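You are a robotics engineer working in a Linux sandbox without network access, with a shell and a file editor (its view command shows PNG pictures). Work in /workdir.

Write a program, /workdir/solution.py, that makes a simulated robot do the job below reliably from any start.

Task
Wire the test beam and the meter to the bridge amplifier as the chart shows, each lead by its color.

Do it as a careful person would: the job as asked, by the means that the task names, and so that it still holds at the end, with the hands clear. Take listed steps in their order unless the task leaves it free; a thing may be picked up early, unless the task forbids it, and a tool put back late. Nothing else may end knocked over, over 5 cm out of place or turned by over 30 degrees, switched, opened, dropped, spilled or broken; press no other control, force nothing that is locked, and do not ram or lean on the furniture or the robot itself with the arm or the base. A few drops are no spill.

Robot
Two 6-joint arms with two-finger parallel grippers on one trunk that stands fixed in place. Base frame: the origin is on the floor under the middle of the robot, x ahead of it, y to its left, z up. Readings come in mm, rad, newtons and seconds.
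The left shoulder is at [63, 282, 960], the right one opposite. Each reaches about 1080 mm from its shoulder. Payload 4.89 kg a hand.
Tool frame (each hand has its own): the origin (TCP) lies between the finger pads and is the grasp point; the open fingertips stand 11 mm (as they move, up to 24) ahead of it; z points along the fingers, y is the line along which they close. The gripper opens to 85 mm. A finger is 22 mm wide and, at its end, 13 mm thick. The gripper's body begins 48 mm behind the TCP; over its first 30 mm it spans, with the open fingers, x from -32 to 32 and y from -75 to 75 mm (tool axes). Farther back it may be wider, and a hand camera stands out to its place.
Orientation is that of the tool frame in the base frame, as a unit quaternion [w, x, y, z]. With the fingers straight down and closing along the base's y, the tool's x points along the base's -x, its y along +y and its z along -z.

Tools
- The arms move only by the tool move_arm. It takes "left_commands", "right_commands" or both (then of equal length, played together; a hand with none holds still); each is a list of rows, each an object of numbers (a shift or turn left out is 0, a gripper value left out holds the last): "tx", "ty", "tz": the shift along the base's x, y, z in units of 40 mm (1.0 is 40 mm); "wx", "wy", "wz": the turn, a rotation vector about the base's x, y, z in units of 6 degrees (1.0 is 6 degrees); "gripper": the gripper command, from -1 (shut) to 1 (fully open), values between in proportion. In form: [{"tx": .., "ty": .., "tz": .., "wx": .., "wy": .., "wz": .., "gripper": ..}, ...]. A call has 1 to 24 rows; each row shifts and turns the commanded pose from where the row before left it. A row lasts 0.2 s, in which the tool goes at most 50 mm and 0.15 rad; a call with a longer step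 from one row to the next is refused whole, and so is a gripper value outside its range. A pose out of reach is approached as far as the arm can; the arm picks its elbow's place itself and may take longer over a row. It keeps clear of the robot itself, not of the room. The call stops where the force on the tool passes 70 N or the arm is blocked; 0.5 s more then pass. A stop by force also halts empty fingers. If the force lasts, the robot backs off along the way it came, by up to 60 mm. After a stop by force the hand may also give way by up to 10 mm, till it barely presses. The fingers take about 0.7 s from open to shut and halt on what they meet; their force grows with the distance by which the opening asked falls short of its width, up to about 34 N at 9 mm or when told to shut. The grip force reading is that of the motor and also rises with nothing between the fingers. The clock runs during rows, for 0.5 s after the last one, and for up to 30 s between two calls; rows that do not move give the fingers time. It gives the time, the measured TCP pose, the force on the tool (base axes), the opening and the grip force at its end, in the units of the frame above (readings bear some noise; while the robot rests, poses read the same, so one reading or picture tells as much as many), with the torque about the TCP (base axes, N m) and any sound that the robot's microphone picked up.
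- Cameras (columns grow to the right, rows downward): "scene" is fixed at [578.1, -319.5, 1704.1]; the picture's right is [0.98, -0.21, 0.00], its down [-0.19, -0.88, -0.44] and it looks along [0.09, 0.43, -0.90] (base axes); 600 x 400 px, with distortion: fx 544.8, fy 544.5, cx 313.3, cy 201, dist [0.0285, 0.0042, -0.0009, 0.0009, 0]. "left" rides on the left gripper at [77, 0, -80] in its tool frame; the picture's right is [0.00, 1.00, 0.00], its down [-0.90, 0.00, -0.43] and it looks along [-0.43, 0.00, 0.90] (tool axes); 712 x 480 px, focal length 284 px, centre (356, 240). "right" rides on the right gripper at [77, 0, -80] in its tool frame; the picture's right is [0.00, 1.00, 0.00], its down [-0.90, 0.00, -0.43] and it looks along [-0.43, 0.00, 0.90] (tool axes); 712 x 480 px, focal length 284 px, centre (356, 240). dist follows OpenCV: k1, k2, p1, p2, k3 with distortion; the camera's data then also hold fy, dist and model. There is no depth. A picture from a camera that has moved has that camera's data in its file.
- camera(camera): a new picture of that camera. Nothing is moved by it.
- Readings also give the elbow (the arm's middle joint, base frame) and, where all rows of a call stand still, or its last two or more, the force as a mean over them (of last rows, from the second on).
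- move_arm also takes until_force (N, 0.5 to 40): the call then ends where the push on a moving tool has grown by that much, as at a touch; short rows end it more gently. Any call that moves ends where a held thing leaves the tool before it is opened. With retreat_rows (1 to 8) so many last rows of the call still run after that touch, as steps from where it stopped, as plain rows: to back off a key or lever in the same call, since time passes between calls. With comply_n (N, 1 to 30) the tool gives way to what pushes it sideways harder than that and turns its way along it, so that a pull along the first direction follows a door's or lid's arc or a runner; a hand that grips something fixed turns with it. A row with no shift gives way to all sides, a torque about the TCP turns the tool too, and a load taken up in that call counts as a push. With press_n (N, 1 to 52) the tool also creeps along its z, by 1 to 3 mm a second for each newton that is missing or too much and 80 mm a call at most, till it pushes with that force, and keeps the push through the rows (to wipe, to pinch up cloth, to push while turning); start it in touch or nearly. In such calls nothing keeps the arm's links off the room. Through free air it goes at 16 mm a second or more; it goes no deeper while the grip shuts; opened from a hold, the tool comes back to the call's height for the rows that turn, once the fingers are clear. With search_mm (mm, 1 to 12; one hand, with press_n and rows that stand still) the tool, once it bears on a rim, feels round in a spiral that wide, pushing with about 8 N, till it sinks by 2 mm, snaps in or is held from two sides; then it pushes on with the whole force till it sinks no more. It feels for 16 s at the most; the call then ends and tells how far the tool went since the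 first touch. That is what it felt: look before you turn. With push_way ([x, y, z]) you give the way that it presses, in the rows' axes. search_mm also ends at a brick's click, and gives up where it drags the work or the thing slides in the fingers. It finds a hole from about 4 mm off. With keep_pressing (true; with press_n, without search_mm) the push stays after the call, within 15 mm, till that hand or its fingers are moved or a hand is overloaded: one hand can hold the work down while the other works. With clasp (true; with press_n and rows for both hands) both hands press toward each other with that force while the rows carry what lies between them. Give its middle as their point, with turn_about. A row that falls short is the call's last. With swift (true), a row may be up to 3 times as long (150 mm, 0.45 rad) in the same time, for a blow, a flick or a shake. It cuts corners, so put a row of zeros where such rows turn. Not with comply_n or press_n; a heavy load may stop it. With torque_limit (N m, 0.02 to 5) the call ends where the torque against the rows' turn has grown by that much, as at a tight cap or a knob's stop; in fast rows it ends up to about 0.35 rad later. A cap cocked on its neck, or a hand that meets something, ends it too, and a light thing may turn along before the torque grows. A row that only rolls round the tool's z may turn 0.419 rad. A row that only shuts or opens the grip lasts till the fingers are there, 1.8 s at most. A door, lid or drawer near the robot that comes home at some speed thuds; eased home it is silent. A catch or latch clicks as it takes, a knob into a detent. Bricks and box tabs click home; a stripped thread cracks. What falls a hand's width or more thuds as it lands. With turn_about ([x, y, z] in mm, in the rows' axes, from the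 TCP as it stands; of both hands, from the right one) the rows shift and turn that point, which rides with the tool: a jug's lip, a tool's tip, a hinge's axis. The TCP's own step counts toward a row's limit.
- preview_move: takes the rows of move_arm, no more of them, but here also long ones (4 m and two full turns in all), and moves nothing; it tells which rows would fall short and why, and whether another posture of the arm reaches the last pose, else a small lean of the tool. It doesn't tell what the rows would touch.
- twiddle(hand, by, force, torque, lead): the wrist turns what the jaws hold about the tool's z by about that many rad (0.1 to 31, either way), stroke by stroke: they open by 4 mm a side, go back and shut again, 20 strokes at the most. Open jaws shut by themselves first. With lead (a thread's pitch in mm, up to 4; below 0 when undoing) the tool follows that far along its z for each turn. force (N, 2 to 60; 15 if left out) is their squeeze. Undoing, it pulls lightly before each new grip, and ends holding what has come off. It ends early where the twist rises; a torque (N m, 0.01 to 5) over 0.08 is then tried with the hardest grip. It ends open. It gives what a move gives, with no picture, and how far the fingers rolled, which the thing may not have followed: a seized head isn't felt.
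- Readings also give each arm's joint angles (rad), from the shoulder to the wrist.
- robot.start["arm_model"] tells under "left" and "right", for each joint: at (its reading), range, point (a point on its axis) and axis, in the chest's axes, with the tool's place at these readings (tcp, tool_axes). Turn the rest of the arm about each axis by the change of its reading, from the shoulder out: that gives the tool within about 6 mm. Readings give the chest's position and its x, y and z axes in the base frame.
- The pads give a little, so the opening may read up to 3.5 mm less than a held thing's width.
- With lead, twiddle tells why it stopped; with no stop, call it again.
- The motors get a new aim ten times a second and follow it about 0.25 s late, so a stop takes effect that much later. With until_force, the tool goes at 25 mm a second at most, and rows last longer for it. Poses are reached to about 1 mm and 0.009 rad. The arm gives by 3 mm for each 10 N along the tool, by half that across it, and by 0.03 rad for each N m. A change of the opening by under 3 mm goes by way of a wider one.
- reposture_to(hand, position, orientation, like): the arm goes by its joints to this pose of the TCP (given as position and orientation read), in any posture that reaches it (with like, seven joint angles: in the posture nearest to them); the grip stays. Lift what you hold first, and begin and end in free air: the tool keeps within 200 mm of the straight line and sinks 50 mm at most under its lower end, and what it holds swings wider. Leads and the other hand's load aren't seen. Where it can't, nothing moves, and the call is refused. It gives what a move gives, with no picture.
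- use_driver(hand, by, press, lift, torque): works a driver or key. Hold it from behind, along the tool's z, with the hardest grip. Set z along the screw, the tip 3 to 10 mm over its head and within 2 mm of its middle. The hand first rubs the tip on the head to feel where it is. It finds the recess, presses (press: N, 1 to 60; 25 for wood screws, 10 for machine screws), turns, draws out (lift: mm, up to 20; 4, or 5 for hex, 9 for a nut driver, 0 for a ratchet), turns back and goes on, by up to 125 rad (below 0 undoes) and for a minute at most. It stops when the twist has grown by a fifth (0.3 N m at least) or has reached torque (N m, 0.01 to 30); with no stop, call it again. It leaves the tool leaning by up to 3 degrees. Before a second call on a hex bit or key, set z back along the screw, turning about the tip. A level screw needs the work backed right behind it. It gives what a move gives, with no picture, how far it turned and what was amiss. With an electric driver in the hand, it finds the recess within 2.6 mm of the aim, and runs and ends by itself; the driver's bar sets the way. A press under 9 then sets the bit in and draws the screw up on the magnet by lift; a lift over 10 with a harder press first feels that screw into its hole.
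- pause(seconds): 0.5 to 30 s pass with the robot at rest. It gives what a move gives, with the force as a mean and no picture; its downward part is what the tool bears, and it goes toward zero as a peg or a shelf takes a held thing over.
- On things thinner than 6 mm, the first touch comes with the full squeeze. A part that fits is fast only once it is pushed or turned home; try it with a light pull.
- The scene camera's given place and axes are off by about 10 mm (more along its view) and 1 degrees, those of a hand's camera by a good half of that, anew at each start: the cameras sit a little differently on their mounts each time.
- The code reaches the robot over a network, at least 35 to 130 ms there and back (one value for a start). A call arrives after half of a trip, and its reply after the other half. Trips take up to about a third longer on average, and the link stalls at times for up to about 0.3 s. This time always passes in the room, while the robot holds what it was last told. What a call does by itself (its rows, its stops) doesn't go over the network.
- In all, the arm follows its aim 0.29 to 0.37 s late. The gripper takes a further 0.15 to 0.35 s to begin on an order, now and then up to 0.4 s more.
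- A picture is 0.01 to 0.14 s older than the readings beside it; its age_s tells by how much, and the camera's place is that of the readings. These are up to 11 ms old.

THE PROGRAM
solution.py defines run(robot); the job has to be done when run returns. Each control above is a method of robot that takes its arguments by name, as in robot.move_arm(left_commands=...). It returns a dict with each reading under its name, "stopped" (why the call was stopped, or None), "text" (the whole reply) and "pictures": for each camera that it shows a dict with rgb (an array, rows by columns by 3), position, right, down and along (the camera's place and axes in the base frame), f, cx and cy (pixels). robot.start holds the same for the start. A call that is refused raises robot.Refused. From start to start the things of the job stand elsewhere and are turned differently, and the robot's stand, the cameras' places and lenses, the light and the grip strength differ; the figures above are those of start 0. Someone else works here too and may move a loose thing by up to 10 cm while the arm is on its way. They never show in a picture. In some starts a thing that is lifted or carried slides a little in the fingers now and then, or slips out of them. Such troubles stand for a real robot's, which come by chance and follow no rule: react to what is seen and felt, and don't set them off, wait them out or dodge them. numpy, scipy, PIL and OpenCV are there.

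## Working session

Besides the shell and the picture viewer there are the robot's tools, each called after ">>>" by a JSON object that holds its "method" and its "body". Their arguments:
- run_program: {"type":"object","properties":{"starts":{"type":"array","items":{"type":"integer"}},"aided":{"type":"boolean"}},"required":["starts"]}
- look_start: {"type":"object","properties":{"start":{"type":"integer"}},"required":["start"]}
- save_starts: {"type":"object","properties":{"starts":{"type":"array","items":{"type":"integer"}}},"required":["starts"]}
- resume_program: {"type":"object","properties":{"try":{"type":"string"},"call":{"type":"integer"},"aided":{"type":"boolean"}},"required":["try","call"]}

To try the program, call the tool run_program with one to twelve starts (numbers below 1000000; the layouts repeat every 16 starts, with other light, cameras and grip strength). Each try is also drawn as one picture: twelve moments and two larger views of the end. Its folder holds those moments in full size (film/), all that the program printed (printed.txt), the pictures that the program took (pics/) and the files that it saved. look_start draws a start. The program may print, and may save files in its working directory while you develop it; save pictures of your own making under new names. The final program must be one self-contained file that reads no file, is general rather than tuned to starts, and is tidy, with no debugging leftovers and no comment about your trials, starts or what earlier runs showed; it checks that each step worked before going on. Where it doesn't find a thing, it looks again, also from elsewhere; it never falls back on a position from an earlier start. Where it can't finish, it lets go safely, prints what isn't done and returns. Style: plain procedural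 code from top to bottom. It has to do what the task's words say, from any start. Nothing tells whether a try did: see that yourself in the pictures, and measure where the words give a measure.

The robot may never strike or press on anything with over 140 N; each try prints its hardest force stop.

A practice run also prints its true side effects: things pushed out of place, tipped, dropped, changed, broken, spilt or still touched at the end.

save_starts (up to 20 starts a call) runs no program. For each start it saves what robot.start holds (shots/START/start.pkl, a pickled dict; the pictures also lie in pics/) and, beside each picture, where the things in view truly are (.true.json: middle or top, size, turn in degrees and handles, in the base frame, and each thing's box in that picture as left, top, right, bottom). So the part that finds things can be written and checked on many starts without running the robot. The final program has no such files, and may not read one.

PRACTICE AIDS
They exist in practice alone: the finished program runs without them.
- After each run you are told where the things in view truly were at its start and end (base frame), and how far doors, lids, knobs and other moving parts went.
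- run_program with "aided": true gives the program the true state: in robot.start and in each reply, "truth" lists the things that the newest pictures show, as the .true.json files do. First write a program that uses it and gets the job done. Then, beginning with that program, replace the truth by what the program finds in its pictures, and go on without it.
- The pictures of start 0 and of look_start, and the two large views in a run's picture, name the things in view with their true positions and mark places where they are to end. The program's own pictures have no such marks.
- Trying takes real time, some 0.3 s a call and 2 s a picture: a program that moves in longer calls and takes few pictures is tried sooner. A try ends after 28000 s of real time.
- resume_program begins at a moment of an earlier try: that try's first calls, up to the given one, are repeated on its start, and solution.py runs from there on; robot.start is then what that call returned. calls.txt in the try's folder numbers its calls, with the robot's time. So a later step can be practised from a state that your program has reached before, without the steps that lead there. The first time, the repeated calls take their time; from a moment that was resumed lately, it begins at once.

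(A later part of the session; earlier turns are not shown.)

View /workdir/v/m.png

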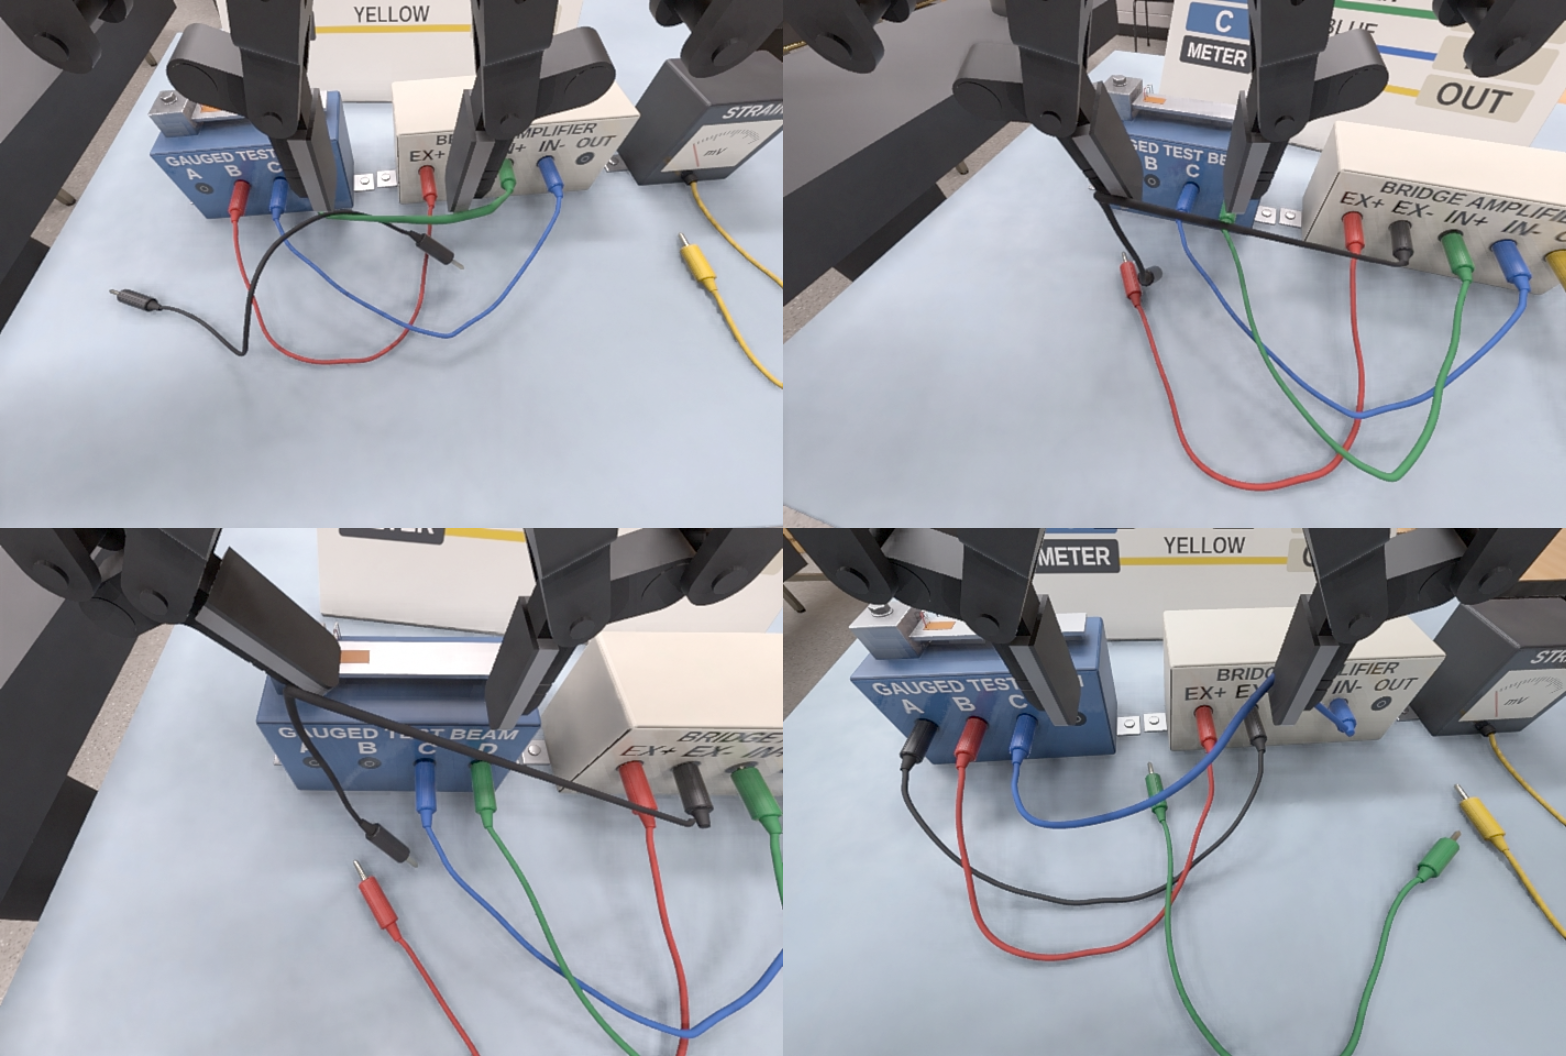

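```bash
cd /workdir && ls && wc -l src/* && cp -r src src_014 && cat src/10_base* src/20_motion*
```

```text
__pycache__
build.py
core.py
dev_collect.py
dev_fault.py
dev_log.py
devlib.py
lint.py
m1.py
mont.py
off.py
pics
runs
shots
sm.py
solution.py
src
src_012b
src_013
start0
t1.py
t10.py
t11.py
t12.py
t13.py
t14.py
t15.py
t16.py
t17.py
t18.py
t19.py
t2.py
t3.py
t4.py
t5.py
t6.py
t7.py
t8.py
t9.py
v
vm.py
vo.py
vw.py
   79 src/10_base.py
   95 src/20_motion.py
   52 src/30_camera.py
   97 src/40_sockets.py
   40 src/45_survey.py
  117 src/47_chart.py
  277 src/50_plugs.py
  231 src/60_pick.py
  110 src/70_insert.py
  194 src/90_job.py
 1292 total
"""Wire the test beam and the meter to the bridge amplifier as the chart shows.

The right hand does the work and all the looking. It finds the sockets and calibrates its
camera on them, reads the chart, and then picks each plug off the table and pushes it home.
Lengths are in mm, forces in N; angles are in degrees unless they are rotation vectors.
"""
from itertools import combinations
from types import SimpleNamespace

import cv2
import numpy as np
from scipy.optimize import least_squares, linear_sum_assignment
from scipy.spatial.transform import Rotation

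UP = np.array([0.0, 0.0, 1.0])

# The equipment.
BENCH_HEIGHT = 740.0  # a first guess only: the real height is measured
DISC_HEIGHT, HOLE_HEIGHT = 44.0, 45.1  # of a socket's dark disc and of its hole, over the bench
CABLE_LENGTH, CABLE_RADIUS = 300.0, 2.0
CLEAR_OF_LEADS = 190.0  # a plug this far from the panels lies beyond the leads that hang from them
SLEEVE_END = 25.0  # behind the barrel's middle
SOCKET_PITCH = 36.0
SOCKET_COUNT = {"beam": 4, "amplifier": 5}
BOX_HEIGHT = 110.0
PIN, BARREL, RADIUS = 16.0, 32.0, 6.5
COLORS = ["red", "green", "blue", "yellow", "black"]
TINTS = {"red": (0.8, -0.36, -0.44), "green": (-0.2, 0.38, -0.18),  # against the bench's color
         "blue": (-0.35, -0.1, 0.45), "yellow": (0.45, 0.14, -0.59)}

# The hand, in its tool frame.
FINGER_TIP, FINGER_HALF_WIDTH, FINGER_THICKNESS = 24.3, 11.0, 13.0
FINGER_LIFT = 1.2  # the fingertips shut this high over the bench
FINGER_ROW = 285  # the hand shows in its own camera's pictures below this row
CAMERA_PLACE = np.array([77.0, 0.0, -80.0])
CLEAR_SIGHT = np.array([-0.34, 0.0, 0.94])  # a line of sight that passes the fingers

CARRY_HEIGHT = 90.0  # of the hand over the bench
GENTLY = {"step": 5.0, "until_force": 4.0}  # for moves in which a cable may draw taut
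ROUNDS, MOST_STEPS = 3, 12  # rounds of wiring and checking, and steps on one lead in a round

state = SimpleNamespace()


# ---------------------------------------------------------------- geometry

def unit(vector):
    return vector / np.linalg.norm(vector)


def heading(azimuth):
    """The level unit vector with this azimuth."""
    angle = np.radians(azimuth)
    return np.array([np.cos(angle), np.sin(angle), 0.0 * angle]).T


def azimuth_of(vector):
    return np.degrees(np.arctan2(vector[1], vector[0]))


def wrap(angle):
    return (angle + 180.0) % 360.0 - 180.0


def turn(vector):
    return Rotation.from_rotvec(vector).as_matrix()


def turn_between(start, end):
    return Rotation.from_matrix(end @ start.T).as_rotvec()


def hand_axes(azimuth, tilt, roll=0.0):
    """Fingers down and tilted toward the azimuth, camera behind them; rolled about the azimuth."""
    ahead, angle = heading(azimuth), np.radians(tilt)
    z = np.sin(angle) * ahead - np.cos(angle) * UP
    x = -np.cos(angle) * ahead - np.sin(angle) * UP
    return turn(ahead * np.radians(roll)) @ np.column_stack([x, np.cross(z, x), z])


# ---------------------------------------------------------------- motion

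def reading(name):
    return state.reply["right_" + name]


def measured_pose(hand="right"):
    w, x, y, z = state.reply[hand + "_orientation"]
    return (np.array(state.reply[hand + "_position"], float),
            Rotation.from_quat([x, y, z, w]).as_matrix())


def shoulder_place():
    return np.add(state.robot.start["chest position"], state.robot.start["arm_model"]["right"]["point"][0])


def spare_reach(position, axes):
    """How much farther the right arm's upper arm and forearm could stretch at this pose."""
    joints = np.array(state.robot.start["arm_model"]["right"]["point"], float)
    pitch_axis = np.array(state.robot.start["arm_model"]["right"]["axis"][1], float)
    tcp = np.array(state.robot.start["arm_model"]["right"]["tcp"], float)
    links = [joints[3] - joints[1], joints[4] - joints[3]]
    length = sum(np.linalg.norm(np.cross(link, pitch_axis)) for link in links)
    side_step = (joints[5] - joints[0]) @ pitch_axis
    wrist_link = np.linalg.norm(np.cross(joints[6] - joints[5], unit(tcp - joints[6])))
    tool_length = abs((tcp - joints[5]) @ unit(tcp - joints[6]))
    wrist = position - axes[:, 2] * tool_length - shoulder_place()
    swing = azimuth_of(wrist) - np.degrees(np.arcsin(side_step / np.hypot(*wrist[:2])))
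    across = heading(swing + 90.0)
    elbow_end = wrist - across * side_step - unit(np.cross(axes[:, 2], across)) * wrist_link
    return length - np.linalg.norm(elbow_end)


def make_rows(offset, spin, step, opening=None):
    count = max(1, int(np.ceil(max(np.linalg.norm(offset) / step, np.linalg.norm(spin) / 0.13))))
    values = np.r_[offset / 40.0, np.degrees(spin) / 6.0] / count
    row = dict(zip(("tx", "ty", "tz", "wx", "wy", "wz"), map(float, values)))
    if opening is not None:
        row["gripper"] = opening / 42.5 - 1.0
    return [row] * count


def play(rows, **options):
    """Play rows with the right hand; tells whether they all ran."""
    state.heard = ""
    for first in range(0, len(rows), 24):
        state.reply = state.robot.move_arm(right_commands=rows[first:first + 24], **options)
        state.heard += "".join(line for line in state.reply["text"].splitlines() if line.startswith("heard"))
        if state.reply["stopped"]:
            return False
    return True


def move(position, axes=None, step=40.0, opening=None, **options):
    """Go in a straight line and come to rest; tells whether the hand went all the way.

    The arm scatters by a millimetre about its commanded pose, so that pose is tracked as the
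    mean of the readings since the last stop, and moves are reckoned from it.
    """
    start, start_axes = state.aim
    axes = start_axes if axes is None else axes
    rows = make_rows(position - start, turn_between(start_axes, axes), step, opening)
    arrived = play(rows + [{}], **options)
    place, place_axes = measured_pose()
    loaded = np.linalg.norm(reading("wrist_force")) > 3.0
    if not arrived or (not loaded and np.linalg.norm(place - position) > 3.0):
        state.aim, state.aim_count = (place, place_axes), 1
    elif loaded:
        state.aim = (position, axes)
    else:
        state.aim_count += 1
        share = 1.0 / min(state.aim_count, 8)
        state.aim = (position + share * (place - position),
                     turn(share * turn_between(axes, place_axes)) @ axes)
    return arrived


def shift(offset, **options):
    return move(state.aim[0] + offset, **options)


def set_fingers(opening):
    play([{"gripper": opening / 42.5 - 1.0}])
    return reading("finger_gap")


def park_left_hand():
    """Lift the left hand and draw it back to its own side, clear of the work and the chart."""
    for goal in (None, np.array([430.0, 430.0, 1180.0])):
        place = measured_pose("left")[0]
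        goal = np.array([place[0], place[1], 1180.0]) if goal is None else goal
        rows = make_rows(goal - place, np.zeros(3), 45.0)
        state.reply = state.robot.move_arm(left_commands=rows)
```

```bash
cd /workdir && cat src/50_plugs* src/60_pick*
```

```text
# ---------------------------------------------------------------- plugs in pictures

def ramp(values, zero, one):
    return np.clip((values - zero) / (one - zero), 0.0, 1.0).astype(np.float32)


def bench_color(view):
    """The bench's color in this picture, taken from in front of the panels."""
    grid = plane_points(np.r_[state.middle[:2], state.table], state.across, -state.ahead,
                        np.arange(-300.0, 340.0, 3.0), np.arange(30.0, 200.0, 3.0))
    pixels = project(view, grid)
    colors = sample(view.rgb, pixels)[pixels[..., 1] < FINGER_ROW]
    colors = colors[~np.isnan(colors[:, 0])]
    if len(colors) < 100:
        colors = view.rgb[:FINGER_ROW:4, ::4].reshape(-1, 3)
    brightness = colors.sum(1)
    return np.median(colors[brightness >= np.percentile(brightness, 40)], axis=0)


def finger_mask(view):
    """1 where the fingers and their knuckles may show, else 0."""
    place, axes = view.hand
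    mask = np.zeros(view.rgb.shape[:2], np.float32)
    for xs, ys, zs in (((-11.5, 11.5), (-0.3, 8.0), (-14.0, FINGER_TIP + 0.5)),
                       ((-12.0, 12.0), (4.0, 17.0), (-20.0, FINGER_TIP - 2.0)),
                       ((-22.0, 22.0), (1.0, 70.0), (-45.0, -14.0))):
        for side in (-1, 1):
            corners = np.array([[x, side * (view.gap / 2 + y), z] for x in xs for y in ys for z in zs])
            pixels = project(view, place + corners @ axes.T)
            cv2.fillConvexPoly(mask, cv2.convexHull(np.int32(np.round(pixels))), 1.0)
    return mask


def add_color_maps(view):
    """For each lead's color, view.likeness grades the pixels and view.maps sorts them, 0 to 1."""
    ratio = blur(view.rgb, 0.6) / bench_color(view)
    light = ratio.mean(2)
    tint = (ratio - light[..., None]) / (light[..., None] + 0.03)
    strength = np.linalg.norm(tint, axis=2) + 1e-6
    view.clear = 1 - finger_mask(view)
    view.likeness = {"black": -np.log(light + 0.02)}
    view.maps = {"black": ramp(ratio.max(2), 0.68, 0.42) * ramp(strength, 0.45, 0.3) * view.clear}
    alongs = {color: tint @ unit(np.array(typical, np.float32)) for color, typical in TINTS.items()}
    closest = np.max(list(alongs.values()), axis=0)
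    for color, along in alongs.items():
        view.likeness[color] = along / np.float32(np.linalg.norm(TINTS[color]))
        view.maps[color] = (ramp(view.likeness[color], 0.15, 0.6) * ramp(along / strength, 0.7, 0.88)
                            * (along == closest) * ramp(light, 0.04, 0.1) * view.clear)
    view.plug_maps = {color: mend(view, color, view.maps[color]) for color in COLORS}
    view.plug_likeness = {color: mend(view, color, view.likeness[color]) for color in COLORS}
    return view


def open_jobs(color):
    return [job for job in state.jobs if job.color == color and not job.done]


def done_jobs(color):
    return [job for job in state.jobs if job.color == color and job.done]


def hanging_over(color):
    """The other leads that hang from a socket already."""
    return [other for other in COLORS if other != color and done_jobs(other)]


def mend(view, color, image):
    """One lead's image, filled in from both sides where other leads hang across it."""
    hidden = np.zeros(image.shape, np.uint8)
    for other in hanging_over(color):
        hidden |= view.maps[other] > (0.8 if other == "black" else 0.3)
    shown = 1 - cv2.dilate(hidden, np.ones((3, 3), np.uint8))
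    return np.where(shown, image, blur(image * shown, 2.0) / (blur(shown, 2.0) + 1e-3))


def silhouette(view, plug, gripped=False):
    """Points on the plug's outline, their outward normals and their weights."""
    sight = unit(plug.middle - camera_pose(view)[0])
    side = unit(np.cross(plug.axis, sight))
    onward = np.cross(sight, side)
    bulge = np.cross(plug.axis, side) * np.sign(np.cross(plug.axis, side) @ onward)
    rows = []
    for sign in (-1, 1):
        for along in [] if gripped else np.linspace(-14.0, 14.0, 15):
            rows.append((along * plug.axis + sign * RADIUS * side, sign * side, 1.0))
        for along, radius in np.linspace((-21.5, 3.2), (-25.0, 2.7), 3):
            rows.append((along * plug.axis + sign * radius * side, sign * side, 1.0))
        for end, angles in ((1, (35, 45, 55, 65)), (-1, (20, 30, 40))):
            for angle in np.radians(angles):
                rim = sign * np.cos(angle) * side + end * np.sin(angle) * bulge
                normal = sign * np.cos(angle) * (bulge @ onward) * side + end * np.sin(angle) * onward
                rows.append((end * 15.6 * plug.axis + 6.1 * rim, unit(normal), 2.0))
    return [np.array(column) for column in zip(*rows)]


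def fit_plug(view, plug, ways, hinge, spans, gripped=False):
    """Shift the plug along two ways and turn it about the hinge till its outline meets edges."""
    ticks = np.linspace(-1.0, 1.0, 13)
    for shrink in (1.0, 0.35, 0.12):
        points, normals, weights = silhouette(view, plug, gripped)
        half_step = 1.1 * np.linalg.norm(plug.middle - camera_pose(view)[0]) / view.focal * (1 + shrink / 2)
        turns = turn(np.radians(ticks[::2, None] * spans[2] * shrink) * hinge)
        shifts = (ticks[:, None, None] * spans[0] * ways[0] + ticks[:, None] * spans[1] * ways[1]) * shrink
        shifts = shifts.reshape(-1, 3)
        values, visible = [], 1.0
        for outline in (points - half_step * normals, points + half_step * normals):
            turned = np.einsum("tij,pj->tpi", turns, outline)
            pixels = project(view, plug.middle + shifts[:, None, None] + turned).reshape(-1, len(points), 2)
            values.append(sample(view.plug_likeness[plug.color], pixels, 0.0))
            visible = visible * sample(view.clear, pixels, 0.0)
        scores = (np.tanh((values[0] - values[1]) / 0.6) * visible) @ weights / weights.sum()
        best_shift, best_turn = divmod(scores.argmax(), len(turns))
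        plug = SimpleNamespace(color=plug.color, middle=plug.middle + shifts[best_shift],
                               axis=turns[best_turn] @ plug.axis, edges=scores.max())
    return plug


def about_plug(view, image, plug, alongs, sides):
    """The image's values on a level grid laid out along and across the plug."""
    grid = plane_points(plug.middle, unit(np.cross(plug.axis, UP)), plug.axis, np.array(sides), np.array(alongs))
    return sample(image, project(view, grid), 0.0)


def plug_match(view, plug):
    """Up to 1, for a sharp-edged barrel with free sides, a sleeve behind it and none before it."""
    alongs, reach = np.linspace(-14.0, 14.0, 15), np.linspace(21.0, 33.0, 7)
    share, likeness = view.plug_maps[plug.color], view.plug_likeness[plug.color]
    barrel = about_plug(view, share, plug, alongs, [-4.0, -2.0, 0.0, 2.0, 4.0]).mean()
    behind = about_plug(view, share, plug, -reach, [-2.0, -1.0, 0.0, 1.0, 2.0]).mean()
    before = about_plug(view, share, plug, reach + 4.0, [-4.0, -2.0, 0.0, 2.0, 4.0]).mean()
    across = np.median(about_plug(view, likeness, plug, alongs, [-15.0, -4.0, 4.0, 15.0]), axis=0)
    stands_out = ramp(across[1:3].mean() - max(across[0], across[3]), -0.5, 0.5)
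    return (min(barrel / 0.85, 1.0) * min(0.2 + plug.edges, 1.0) * stands_out
            * (0.7 + 0.3 * behind) * (1 - 0.3 * before))


def before_panels(points):
    return (state.middle - points) @ state.ahead


def clearance_to_boxes(points):
    """How far points are from the room that the beam, the amplifier and the meter take up."""
    left_of = (state.panels["beam"].middle - points) @ state.across - 85.0
    return np.max([before_panels(points), left_of, points[..., 2] - state.table - BOX_HEIGHT], axis=0)


def bench_depth(view):
    """How far the bench reaches in front of the panels, as far as this picture shows."""
    distances = np.arange(150.0, 340.0, 2.0)
    grid = plane_points(np.r_[state.middle[:2], state.table], state.across, -state.ahead,
                        np.arange(-200.0, 200.0, 4.0), distances)
    colors = np.median(sample(np.log(view.rgb + 5), project(view, grid)), axis=1)
    steps = np.nan_to_num(np.linalg.norm(colors[4:] - colors[:-4], axis=1))
    return distances[2 + steps.argmax()] if steps.max() > 0.1 else distances[-1]


def spot_plugs(view, color, around, reach):
    """The plugs of this color that lie on the bench within reach of a point, the plainest first."""
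    step = 1.5
    ticks = np.arange(-reach - 30.0, reach + 30.0, step)
    distances = before_panels(around) - ticks
    grid = plane_points(np.r_[around[:2], state.table + RADIUS], state.across, state.ahead,
                        ticks, ticks[(distances > -55.0) & (distances < state.depth + 25.0)])
    pixels = project(view, grid)
    share, likeness = sample(view.plug_maps[color], pixels, 0.0), sample(view.plug_likeness[color], pixels, 0.0)
    x, y = np.meshgrid(*[np.arange(-14, 15) * step] * 2)
    azimuths, scores = np.arange(0, 180, 12), []
    for ahead in map(heading, azimuths):
        alongside = ramp(np.abs(x * ahead[0] + y * ahead[1]), BARREL / 2 + 1, BARREL / 2 - 1)
        side = y * ahead[0] - x * ahead[1]
        bands = {middle: alongside * ramp(np.abs(side - middle), 2.5, 1.0) for middle in (-10, -4, 0, 4, 10)}
        bands = {middle: band / band.sum() for middle, band in bands.items()}
        edges = [cv2.filter2D(likeness, -1, bands[sign * 4] - bands[sign * 10]) for sign in (-1, 1)]
        filled = cv2.filter2D(share, -1, (bands[-4] + bands[0] + bands[4]) / 3)
        scores.append(np.minimum(*edges) * filled)
    on_bench = (before_panels(grid) > -25.0) & (before_panels(grid) < state.depth)
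    score = np.max(scores, axis=0) * on_bench * (clearance_to_boxes(grid) > RADIUS)
    plugs = []
    for row, column in list(zip(*peaks(score, 9, 0.12)))[:8]:
        ahead = heading(state.azimuth - 90.0 + azimuths[np.argmax([each[row, column] for each in scores])])
        for axis in (ahead, -ahead):
            guess = SimpleNamespace(color=color, middle=grid[row, column], axis=axis)
            plugs.append(fit_plug(view, guess, (axis, np.cross(axis, UP)), UP, (9.0, 4.5, 15.0)))
            plugs[-1].match = plug_match(view, plugs[-1])
    kept = []
    for plug in sorted(plugs, key=lambda each: -each.match):
        if plug.match > 0.5 and not any(overlap(plug, other) for other in kept):
            kept.append(plug)
    return kept


def overlap(plug, other):
    """Whether two sightings would take up the same room."""
    spans = [each.middle + np.linspace(-14.0, 14.0, 8)[:, None] * each.axis for each in (plug, other)]
    return np.linalg.norm(spans[0][:, None] - spans[1], axis=2).min() < 9.0


def loose_plugs(view, color, around, reach):
    """The plugs of this color near a point, without those that stick in sockets and show against the bench."""
    seated = [project(view, job.socket - np.linspace(0.0, 45.0, 10)[:, None] * job.inward)
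              for job in done_jobs(color)]
    return [plug for plug in spot_plugs(view, color, around, reach)
            if all(np.linalg.norm(pixels - project(view, plug.middle), axis=1).min() > 8.0 for pixels in seated)]


# ---------------------------------------------------------------- cables in pictures

def cable_map(view, color):
    """The lead's color map; for black without the soft shadows, which are not thin."""
    if color != "black":
        return view.maps[color]
    ridge = cv2.morphologyEx(view.likeness[color], cv2.MORPH_TOPHAT, np.ones((9, 9), np.uint8))
    return ramp(ridge, 0.15, 0.45) * view.clear * (1 - np.max([view.maps[other] for other in TINTS], axis=0))


def trace_cable(view, plug, length=170.0):
    """Points every 5 mm along the cable from the plug's sleeve on, as they show against the bench."""
    own = cable_map(view, plug.color)
    guide = np.maximum(blur(own, 0.8), 0.35 * np.max([view.maps[color] for color in TINTS], axis=0))
    points, azimuth, blind = [plug.middle - SLEEVE_END * plug.axis], azimuth_of(-plug.axis), 0
    turns, reaches = np.arange(-36.0, 37.0, 3.0), np.arange(3.0, 22.0, 2.0)
    while len(points) * 5.0 <= length and blind < 7:
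        level = points[-1] - 0.4 * (points[-1][2] - state.table - CABLE_RADIUS) * UP
        rays = heading(azimuth + turns)
        support = sample(guide, project(view, level + rays[:, None] * reaches[:, None]), 0.0)
        best = np.argmax(support @ (1 / (reaches + 10)) - 0.0006 * np.abs(turns))
        azimuth += turns[best]
        points.append(level + 5.0 * rays[best])
        blind = 0 if sample(guide, project(view, points[-1][None]), 0.0)[0] > 0.4 else blind + 1
    return np.array(points[:len(points) - blind])


def lead_pixels(view, plug):
    """The pixels of every mm of a lead, from the plug's pin to the middle of the cable."""
    on_plug = plug.middle + np.outer(np.arange(30.0, -SLEEVE_END, -5.0), plug.axis)
    points = np.vstack([on_plug, trace_cable(view, plug)])
    return project(view, np.linspace(points[:-1], points[1:], 5, endpoint=False, axis=1).reshape(-1, 3))


def lies_under(view, plug, other):
    """Whether the two half leads cross, and the first one's color is the one that breaks off there."""
    lines = [each.line[15:] for each in (plug, other)]
    apart = np.linalg.norm(lines[0][:, None] - lines[1], axis=2)
    if apart.min() > 1.5:
        return False
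    shown = []
    for each, line, near in zip((plug, other), lines, (apart.min(1) < 3.0, apart.min(0) < 3.0)):
        across = np.gradient(line, axis=0)[:, ::-1] * (1, -1)
        across /= np.linalg.norm(across, axis=1, keepdims=True) + 1e-6
        along = sample(view.likeness[each.color], line + np.linspace(-2, 2, 9)[:, None, None] * across, 0.0).max(0)
        shown.append(along[near].min() / np.median(along))
    return shown[0] < shown[1]


def obstacles(view, plug, cable):
    """Maps of what is in the way, but for this plug and cable: all that lies low, and what may hang high."""
    rest = np.ones_like(view.clear)
    for points, radius in ((plug.middle + np.outer([-16.0, 14.0], plug.axis), RADIUS + 1.0),
                           (plug.middle + np.outer([-SLEEVE_END, BARREL], plug.axis), 4.0), (cable, 3.0)):
        scale = view.focal / ((points.mean(0) - camera_pose(view)[0]) @ camera_pose(view)[1][:, 2])
        cv2.polylines(rest, [np.int32(np.round(project(view, points)))], False, 0.0, int(2 * radius * scale + 6))
    leads = {color: cable_map(view, color) * (rest if color in (plug.color, "black") else 1.0) for color in COLORS}
    dark = blur(view.likeness["black"], 0.5)
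    edges = ramp(np.hypot(cv2.Sobel(dark, -1, 1, 0), cv2.Sobel(dark, -1, 0, 1)) / 8, 0.09, 0.15)
    low = np.max([edges * rest, 1 - view.clear] + [leads[color] for color in TINTS], axis=0)
    high = np.max([np.zeros_like(rest)] + [leads[color] for color in hanging_over(plug.color)], axis=0)
    return SimpleNamespace(view=view, low=low, high=high)


def clutter(room, middle, ahead, half_length, half_width):
    """How many square mm of this patch of bench have something on or above them, as far as one can tell."""
    grid = plane_points(np.r_[middle[:2], state.table], np.cross(ahead, UP), ahead,
                        np.arange(1.0 - half_width, half_width, 2.0), np.arange(1.0 - half_length, half_length, 2.0))
    layers = [sample(room.high, project(room.view, grid + height * UP), 0.0) for height in (12, 21, 30, 39)]
    return 4.0 * (np.max(layers + [sample(room.low, project(room.view, grid + 4.0 * UP), 1.0)], axis=0) > 0.5).sum()


# ---------------------------------------------------------------- picking up

def look_at_bench():
    return add_color_maps(look())


def rise(height, **options):
    """Go straight up till the hand is at least this high over the bench; tells whether it got there."""
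    goal = np.r_[state.aim[0][:2], state.table + height]
    return state.aim[0][2] > goal[2] - 1.0 or move(goal, **options)


def hand_points(position, axes, opening):
    """Points all over the fingers, the knuckles and the gripper's body."""
    levels = np.array([(24.0, 11.0, 12.0), (0.0, 11.0, 15.0), (-20.0, 19.0, 27.0), (-47.0, 19.0, 52.0),
                       (-48.0, 32.0, 52.0), (-78.0, 37.0, 52.0)])
    levels = np.concatenate([np.linspace(low, high, 4) for low, high in zip(levels, levels[1:])])
    points = [(x * depth, y * (opening / 2 + width), z) for z, depth, width in levels
              for x in (-1, 0, 1) for y in np.linspace(-1, 1, 9)]
    return position + np.array(points + [CAMERA_PLACE + (25, y, 15) for y in (-30, 0, 30)]) @ axes.T


def hand_clearance(position, axes, opening):
    """How far the hand would be from the boxes and from the plugs that stick in them."""
    points = hand_points(position, axes, opening)
    clearance = clearance_to_boxes(points).min()
    lengths = np.arange(0.0, 56.0, 5.0)
    radii = np.where(lengths < BARREL, RADIUS, 3.5)
    for job in state.jobs:
        if job.done:
            plug = job.socket - lengths[:, None] * job.inward
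            on_the_way = points[:, None] + np.maximum(plug[0, 2] - points[:, None, 2:], 0.0) * UP
            clearance = min(clearance, (np.linalg.norm(on_the_way - plug, axis=2) - radii).min())
    return clearance


def wrist_room(azimuth):
    """How far the hand may still turn about the vertical from this azimuth, clockwise and the other way."""
    return np.array([-135.0, 135.0]) - wrap(azimuth - state.azimuth + 32.0)


def swing_to_panels(grasp, way, most):
    """The turn about the vertical that points this way at the panels, as far as the wrist allows."""
    angle = np.clip(wrap(state.azimuth - azimuth_of(way)), *wrist_room(grasp.azimuth).clip(-most, most))
    return turn(np.radians(angle) * UP)


def is_possible(grasp):
    """Whether the arm reaches the grasp, with the hand clear of the boxes."""
    return (wrist_room(grasp.azimuth).prod() < 0.0
            and min(spare_reach(grasp.position + lift * UP, grasp.axes) for lift in (0.0, 40.0)) > 6.0
            and hand_clearance(grasp.position, grasp.axes, grasp.opening) > 2.0)


def grasp_at(middle, axis, tilt, skew, opening):
    """The grasp on a thing that lies on the bench, with this tilt and turned by skew from its axis."""
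    azimuth, slope = azimuth_of(axis) + skew, np.tan(np.radians(tilt))
    axes = hand_axes(azimuth, tilt)
    contact = (min(5.0 / slope, 2 * FINGER_HALF_WIDTH) - 5.0 * slope) / 2
    corner = np.r_[middle[:2], state.table + FINGER_LIFT] - contact * heading(azimuth)
    return SimpleNamespace(position=corner - axes @ (FINGER_HALF_WIDTH, 0.0, FINGER_TIP), axes=axes,
                           azimuth=azimuth, tilt=tilt, opening=opening + 26.0 * abs(np.sin(np.radians(skew))),
                           fit_to_plug_in=15 <= tilt <= 24 and abs(skew) <= 15)


def under_fingers(room, grasp):
    """The clutter where the fingers would come down."""
    fingers = grasp.position + (FINGER_TIP - 4.0) * grasp.axes[:, 2]
    return clutter(room, fingers, heading(grasp.azimuth), 13.0 + grasp.tilt / 4, grasp.opening / 2 + FINGER_THICKNESS)


def barrel_grasp(middle, axis):
    """The handiest possible grasp on a plug that lies there, or None."""
    choices = [(abs(skew) + 1.2 * abs(tilt - 18) + 0.2 * facing, tilt, facing + skew) for facing in (0, 180)
               for tilt in (15, 24, 5, 32) for skew in (0, -15, 15, -30, 30, -45, 45)]
    grasps = (grasp_at(middle - 3.0 * axis, axis, tilt, skew, 21.0) for _, tilt, skew in sorted(choices))
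    return next(filter(is_possible, grasps), None)


def cable_grasps(view, plug):
    """The grasps that pinch the plug's cable, each with its trail (the length to the sleeve) and its cost."""
    cable = trace_cable(view, plug, 150.0)
    room = obstacles(view, plug, cable)
    crossings = np.flatnonzero(sample(room.high, project(view, cable), 0.0) > 0.5)
    first_free = crossings[-1] + 3 if len(crossings) and not done_jobs(plug.color) else 0
    found = []
    for index in range(2, len(cable) - 2):
        if before_panels(cable[index]) > state.depth - 15.0:
            break
        way = unit((cable[index - 2] - cable[index + 2]) * (1, 1, 0))
        grasps = (grasp_at(cable[index], way, tilt, skew, 14.0) for tilt, skew in (
            (2, 0), (2, 180), (15, 0), (15, 180), (24, -30), (24, 30), (24, -150), (24, 150)))
        grasp = next(filter(is_possible, grasps), None)
        if grasp:
            grasp.spot, grasp.way, grasp.trail = cable[index], way, 5.0 * index
            grasp.cost = under_fingers(room, grasp) + index + grasp.tilt + 80.0 * (index < first_free)
            found.append(grasp)
    return [grasp for grasp in found if grasp.cost < 150.0]


def open_places(view, plug):
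    """Places where the plug could be picked up well, each with a cost: best beyond the finished leads."""
    room = obstacles(view, plug, trace_cable(view, plug))
    places = []
    for distance in np.arange(CLEAR_OF_LEADS, 95.0, -15.0):
        for sideways in np.arange(-96.0, 97.0, 16.0):
            place = plug.middle + (before_panels(plug.middle) - distance) * state.ahead + sideways * state.across
            if np.linalg.norm(place - plug.middle) > 25.0 and is_possible(grasp_at(place, state.ahead, 15, 0, 21.0)):
                cost = clutter(room, place, state.ahead, 30.0, 28.0) + 1.5 * abs(sideways) - 2.0 * distance
                places.append((cost, place))
    return sorted(places, key=lambda each: each[0])


def lead_allows(plug, partners, place, trail):
    """Whether the plug can be brought to this place by its cable, held this far behind the sleeve.

    The lead must stay slack to a socket that it sticks in, and a loose partner, which follows the
    more the nearer to it the cable is held, must stay clear of the bench's edge.
    """
    held_at = place - (SLEEVE_END + trail) * state.ahead
    followed = np.clip(trail / 90.0, 0.3, 1.0) * (before_panels(place) - before_panels(plug.middle))
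    ties = [job.socket - (BARREL / 2 + SLEEVE_END) * job.inward for job in done_jobs(plug.color)]
    return (before_panels(held_at) < state.depth + 35.0
            and all(before_panels(partner.middle) + followed < state.depth - 45.0 for partner in partners)
            and all(np.linalg.norm(held_at - tie) < CABLE_LENGTH - trail - 35.0 for tie in ties))


def look_down_on(place):
    """A picture from above this place, or from as near to it as is safe and within reach."""
    axes = hand_axes(state.azimuth, 0.0)
    position = np.r_[place[:2], state.table + 225.0] - axes @ CAMERA_PLACE
    position = position + min(before_panels(position) + 20.0, 0.0) * state.ahead
    while spare_reach(position, axes) < 10.0:
        position = position - 10.0 * unit(position - shoulder_place()) * (1, 1, 0)
    rise(140.0)
    move(position, axes, opening=85.0)
    return look_at_bench()


def find_again(plug, back):
    """Look at the plug from this far behind it, and follow it if it lies elsewhere; gives a view and the plug."""
    for _ in range(3):
        view = look_down_on(plug.middle - back * state.ahead)
        near = loose_plugs(view, plug.color, plug.middle, 30.0)
        if not near:
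            break
        last, plug = plug, min(near, key=lambda each: np.linalg.norm(each.middle - plug.middle))
        if np.linalg.norm(plug.middle - last.middle) < 12.0:
            return view, plug
    return view, None


def touch_down(lowest):
    """Sink till the hand bears on something; gives its height there, or None."""
    move(np.r_[state.aim[0][:2], lowest], step=2.0, until_force=3.0)
    for _ in range(4):
        if reading("wrist_force")[2] > 2.0:
            return reading("position")[2]
        shift(-1.2 * UP)
    return None


def grip(grasp, thinnest, thickest):
    """Feel for the bench and shut the fingers just over it; tells whether they hold a thing of that width."""
    move(np.r_[grasp.position[:2], state.aim[0][2]], grasp.axes, opening=grasp.opening)
    move(grasp.position + 60.0 * UP)
    if move(grasp.position + 5.0 * UP, step=4.0, until_force=4.0):
        touch = touch_down(grasp.position[2] - FINGER_LIFT - 1.5)
        note("touch", touch and touch + FINGER_LIFT - grasp.position[2])
        if touch is not None and touch + FINGER_LIFT < grasp.position[2] + 5.0:
            move(np.r_[grasp.position[:2], touch + FINGER_LIFT])
            if thinnest < set_fingers(0.0) < thickest:
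                return True
            note("gap", reading("finger_gap"))
    release(grasp.opening)
    return False


def release(opening):
    """Open the fingers a little and lift them away."""
    set_fingers(opening)
    shift(30.0 * UP, step=10.0)
    rise(110.0)


def pick_up(plug, grasp):
    """Grip the plug by its barrel; gives its place in the tool frame, or None."""
    if not grip(grasp, 2 * RADIUS - 1.5, 2 * RADIUS + 1.5):
        return None
    position, axes = measured_pose()
    ahead = heading(grasp.azimuth) * np.sign(heading(grasp.azimuth) @ plug.axis)
    return SimpleNamespace(color=plug.color, middle=(plug.middle - position) @ axes * (1, 0, 1),
                           axis=ahead @ axes * (1, 0, 1))


def draw_out(wide_view, guess):
    """Pinch the plug's cable where it lies free and draw the plug into the open; tells whether there was a way."""
    view, plug = find_again(guess, max(85.0, 150.0 - before_panels(guess.middle)))
    note("seen again", plug is not None)
    plug = plug or guess
    places = open_places(wide_view, plug)
    plans = [(grasp.cost + cost / 2, grasp, place) for grasp in cable_grasps(view, plug) for cost, place in places
             if lead_allows(plug, guess.partners, place, grasp.trail)]
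    note("tug plans", len(plans))
    if not plans:
        return False
    _, grasp, place = min(plans, key=lambda plan: plan[0])
    note("tug", grasp.cost, grasp.spot, grasp.azimuth, grasp.tilt, grasp.trail, "to", place)
    if grip(grasp, 0.2, 7.2):
        swing = swing_to_panels(grasp, grasp.way, 60.0)
        goal = place - (SLEEVE_END + grasp.trail) * state.ahead + swing @ (grasp.position - grasp.spot)
        shift(15.0 * UP, **GENTLY)
        move(np.r_[goal[:2], state.aim[0][2]], swing @ grasp.axes, **GENTLY)
        note("tugged", goal[:2] - state.aim[0][:2], reading("finger_gap"), state.reply["stopped"])
        shift(-9.0 * UP, step=4.0, until_force=3.0)
        release(18.0)
    return True


def sits_well(held):
    """Whether the lifted plug shows where it is thought to be, neither slid nor tipped in the fingers."""
    view = look_at_bench()
    position, axes = view.hand
    guess = SimpleNamespace(color=held.color, middle=position + axes @ held.middle, axis=axes @ held.axis)
    way = unit(np.cross(axes[:, 1], guess.middle - camera_pose(view)[0]))
    plug = fit_plug(view, guess, (way, axes[:, 1]), axes[:, 1], (7.0, 1.5, 20.0), gripped=True)
    tip = np.degrees(np.arcsin(np.cross(plug.axis, guess.axis) @ axes[:, 1]))
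    note("seen", (plug.middle - guess.middle) @ way * np.sign(way @ guess.axis), "side", (plug.middle - guess.middle) @ axes[:, 1], "tip", tip, "edges", plug.edges)
    return abs(tip + 1.5) < 7.0 and abs((plug.middle - guess.middle) @ way) < 3.0
```

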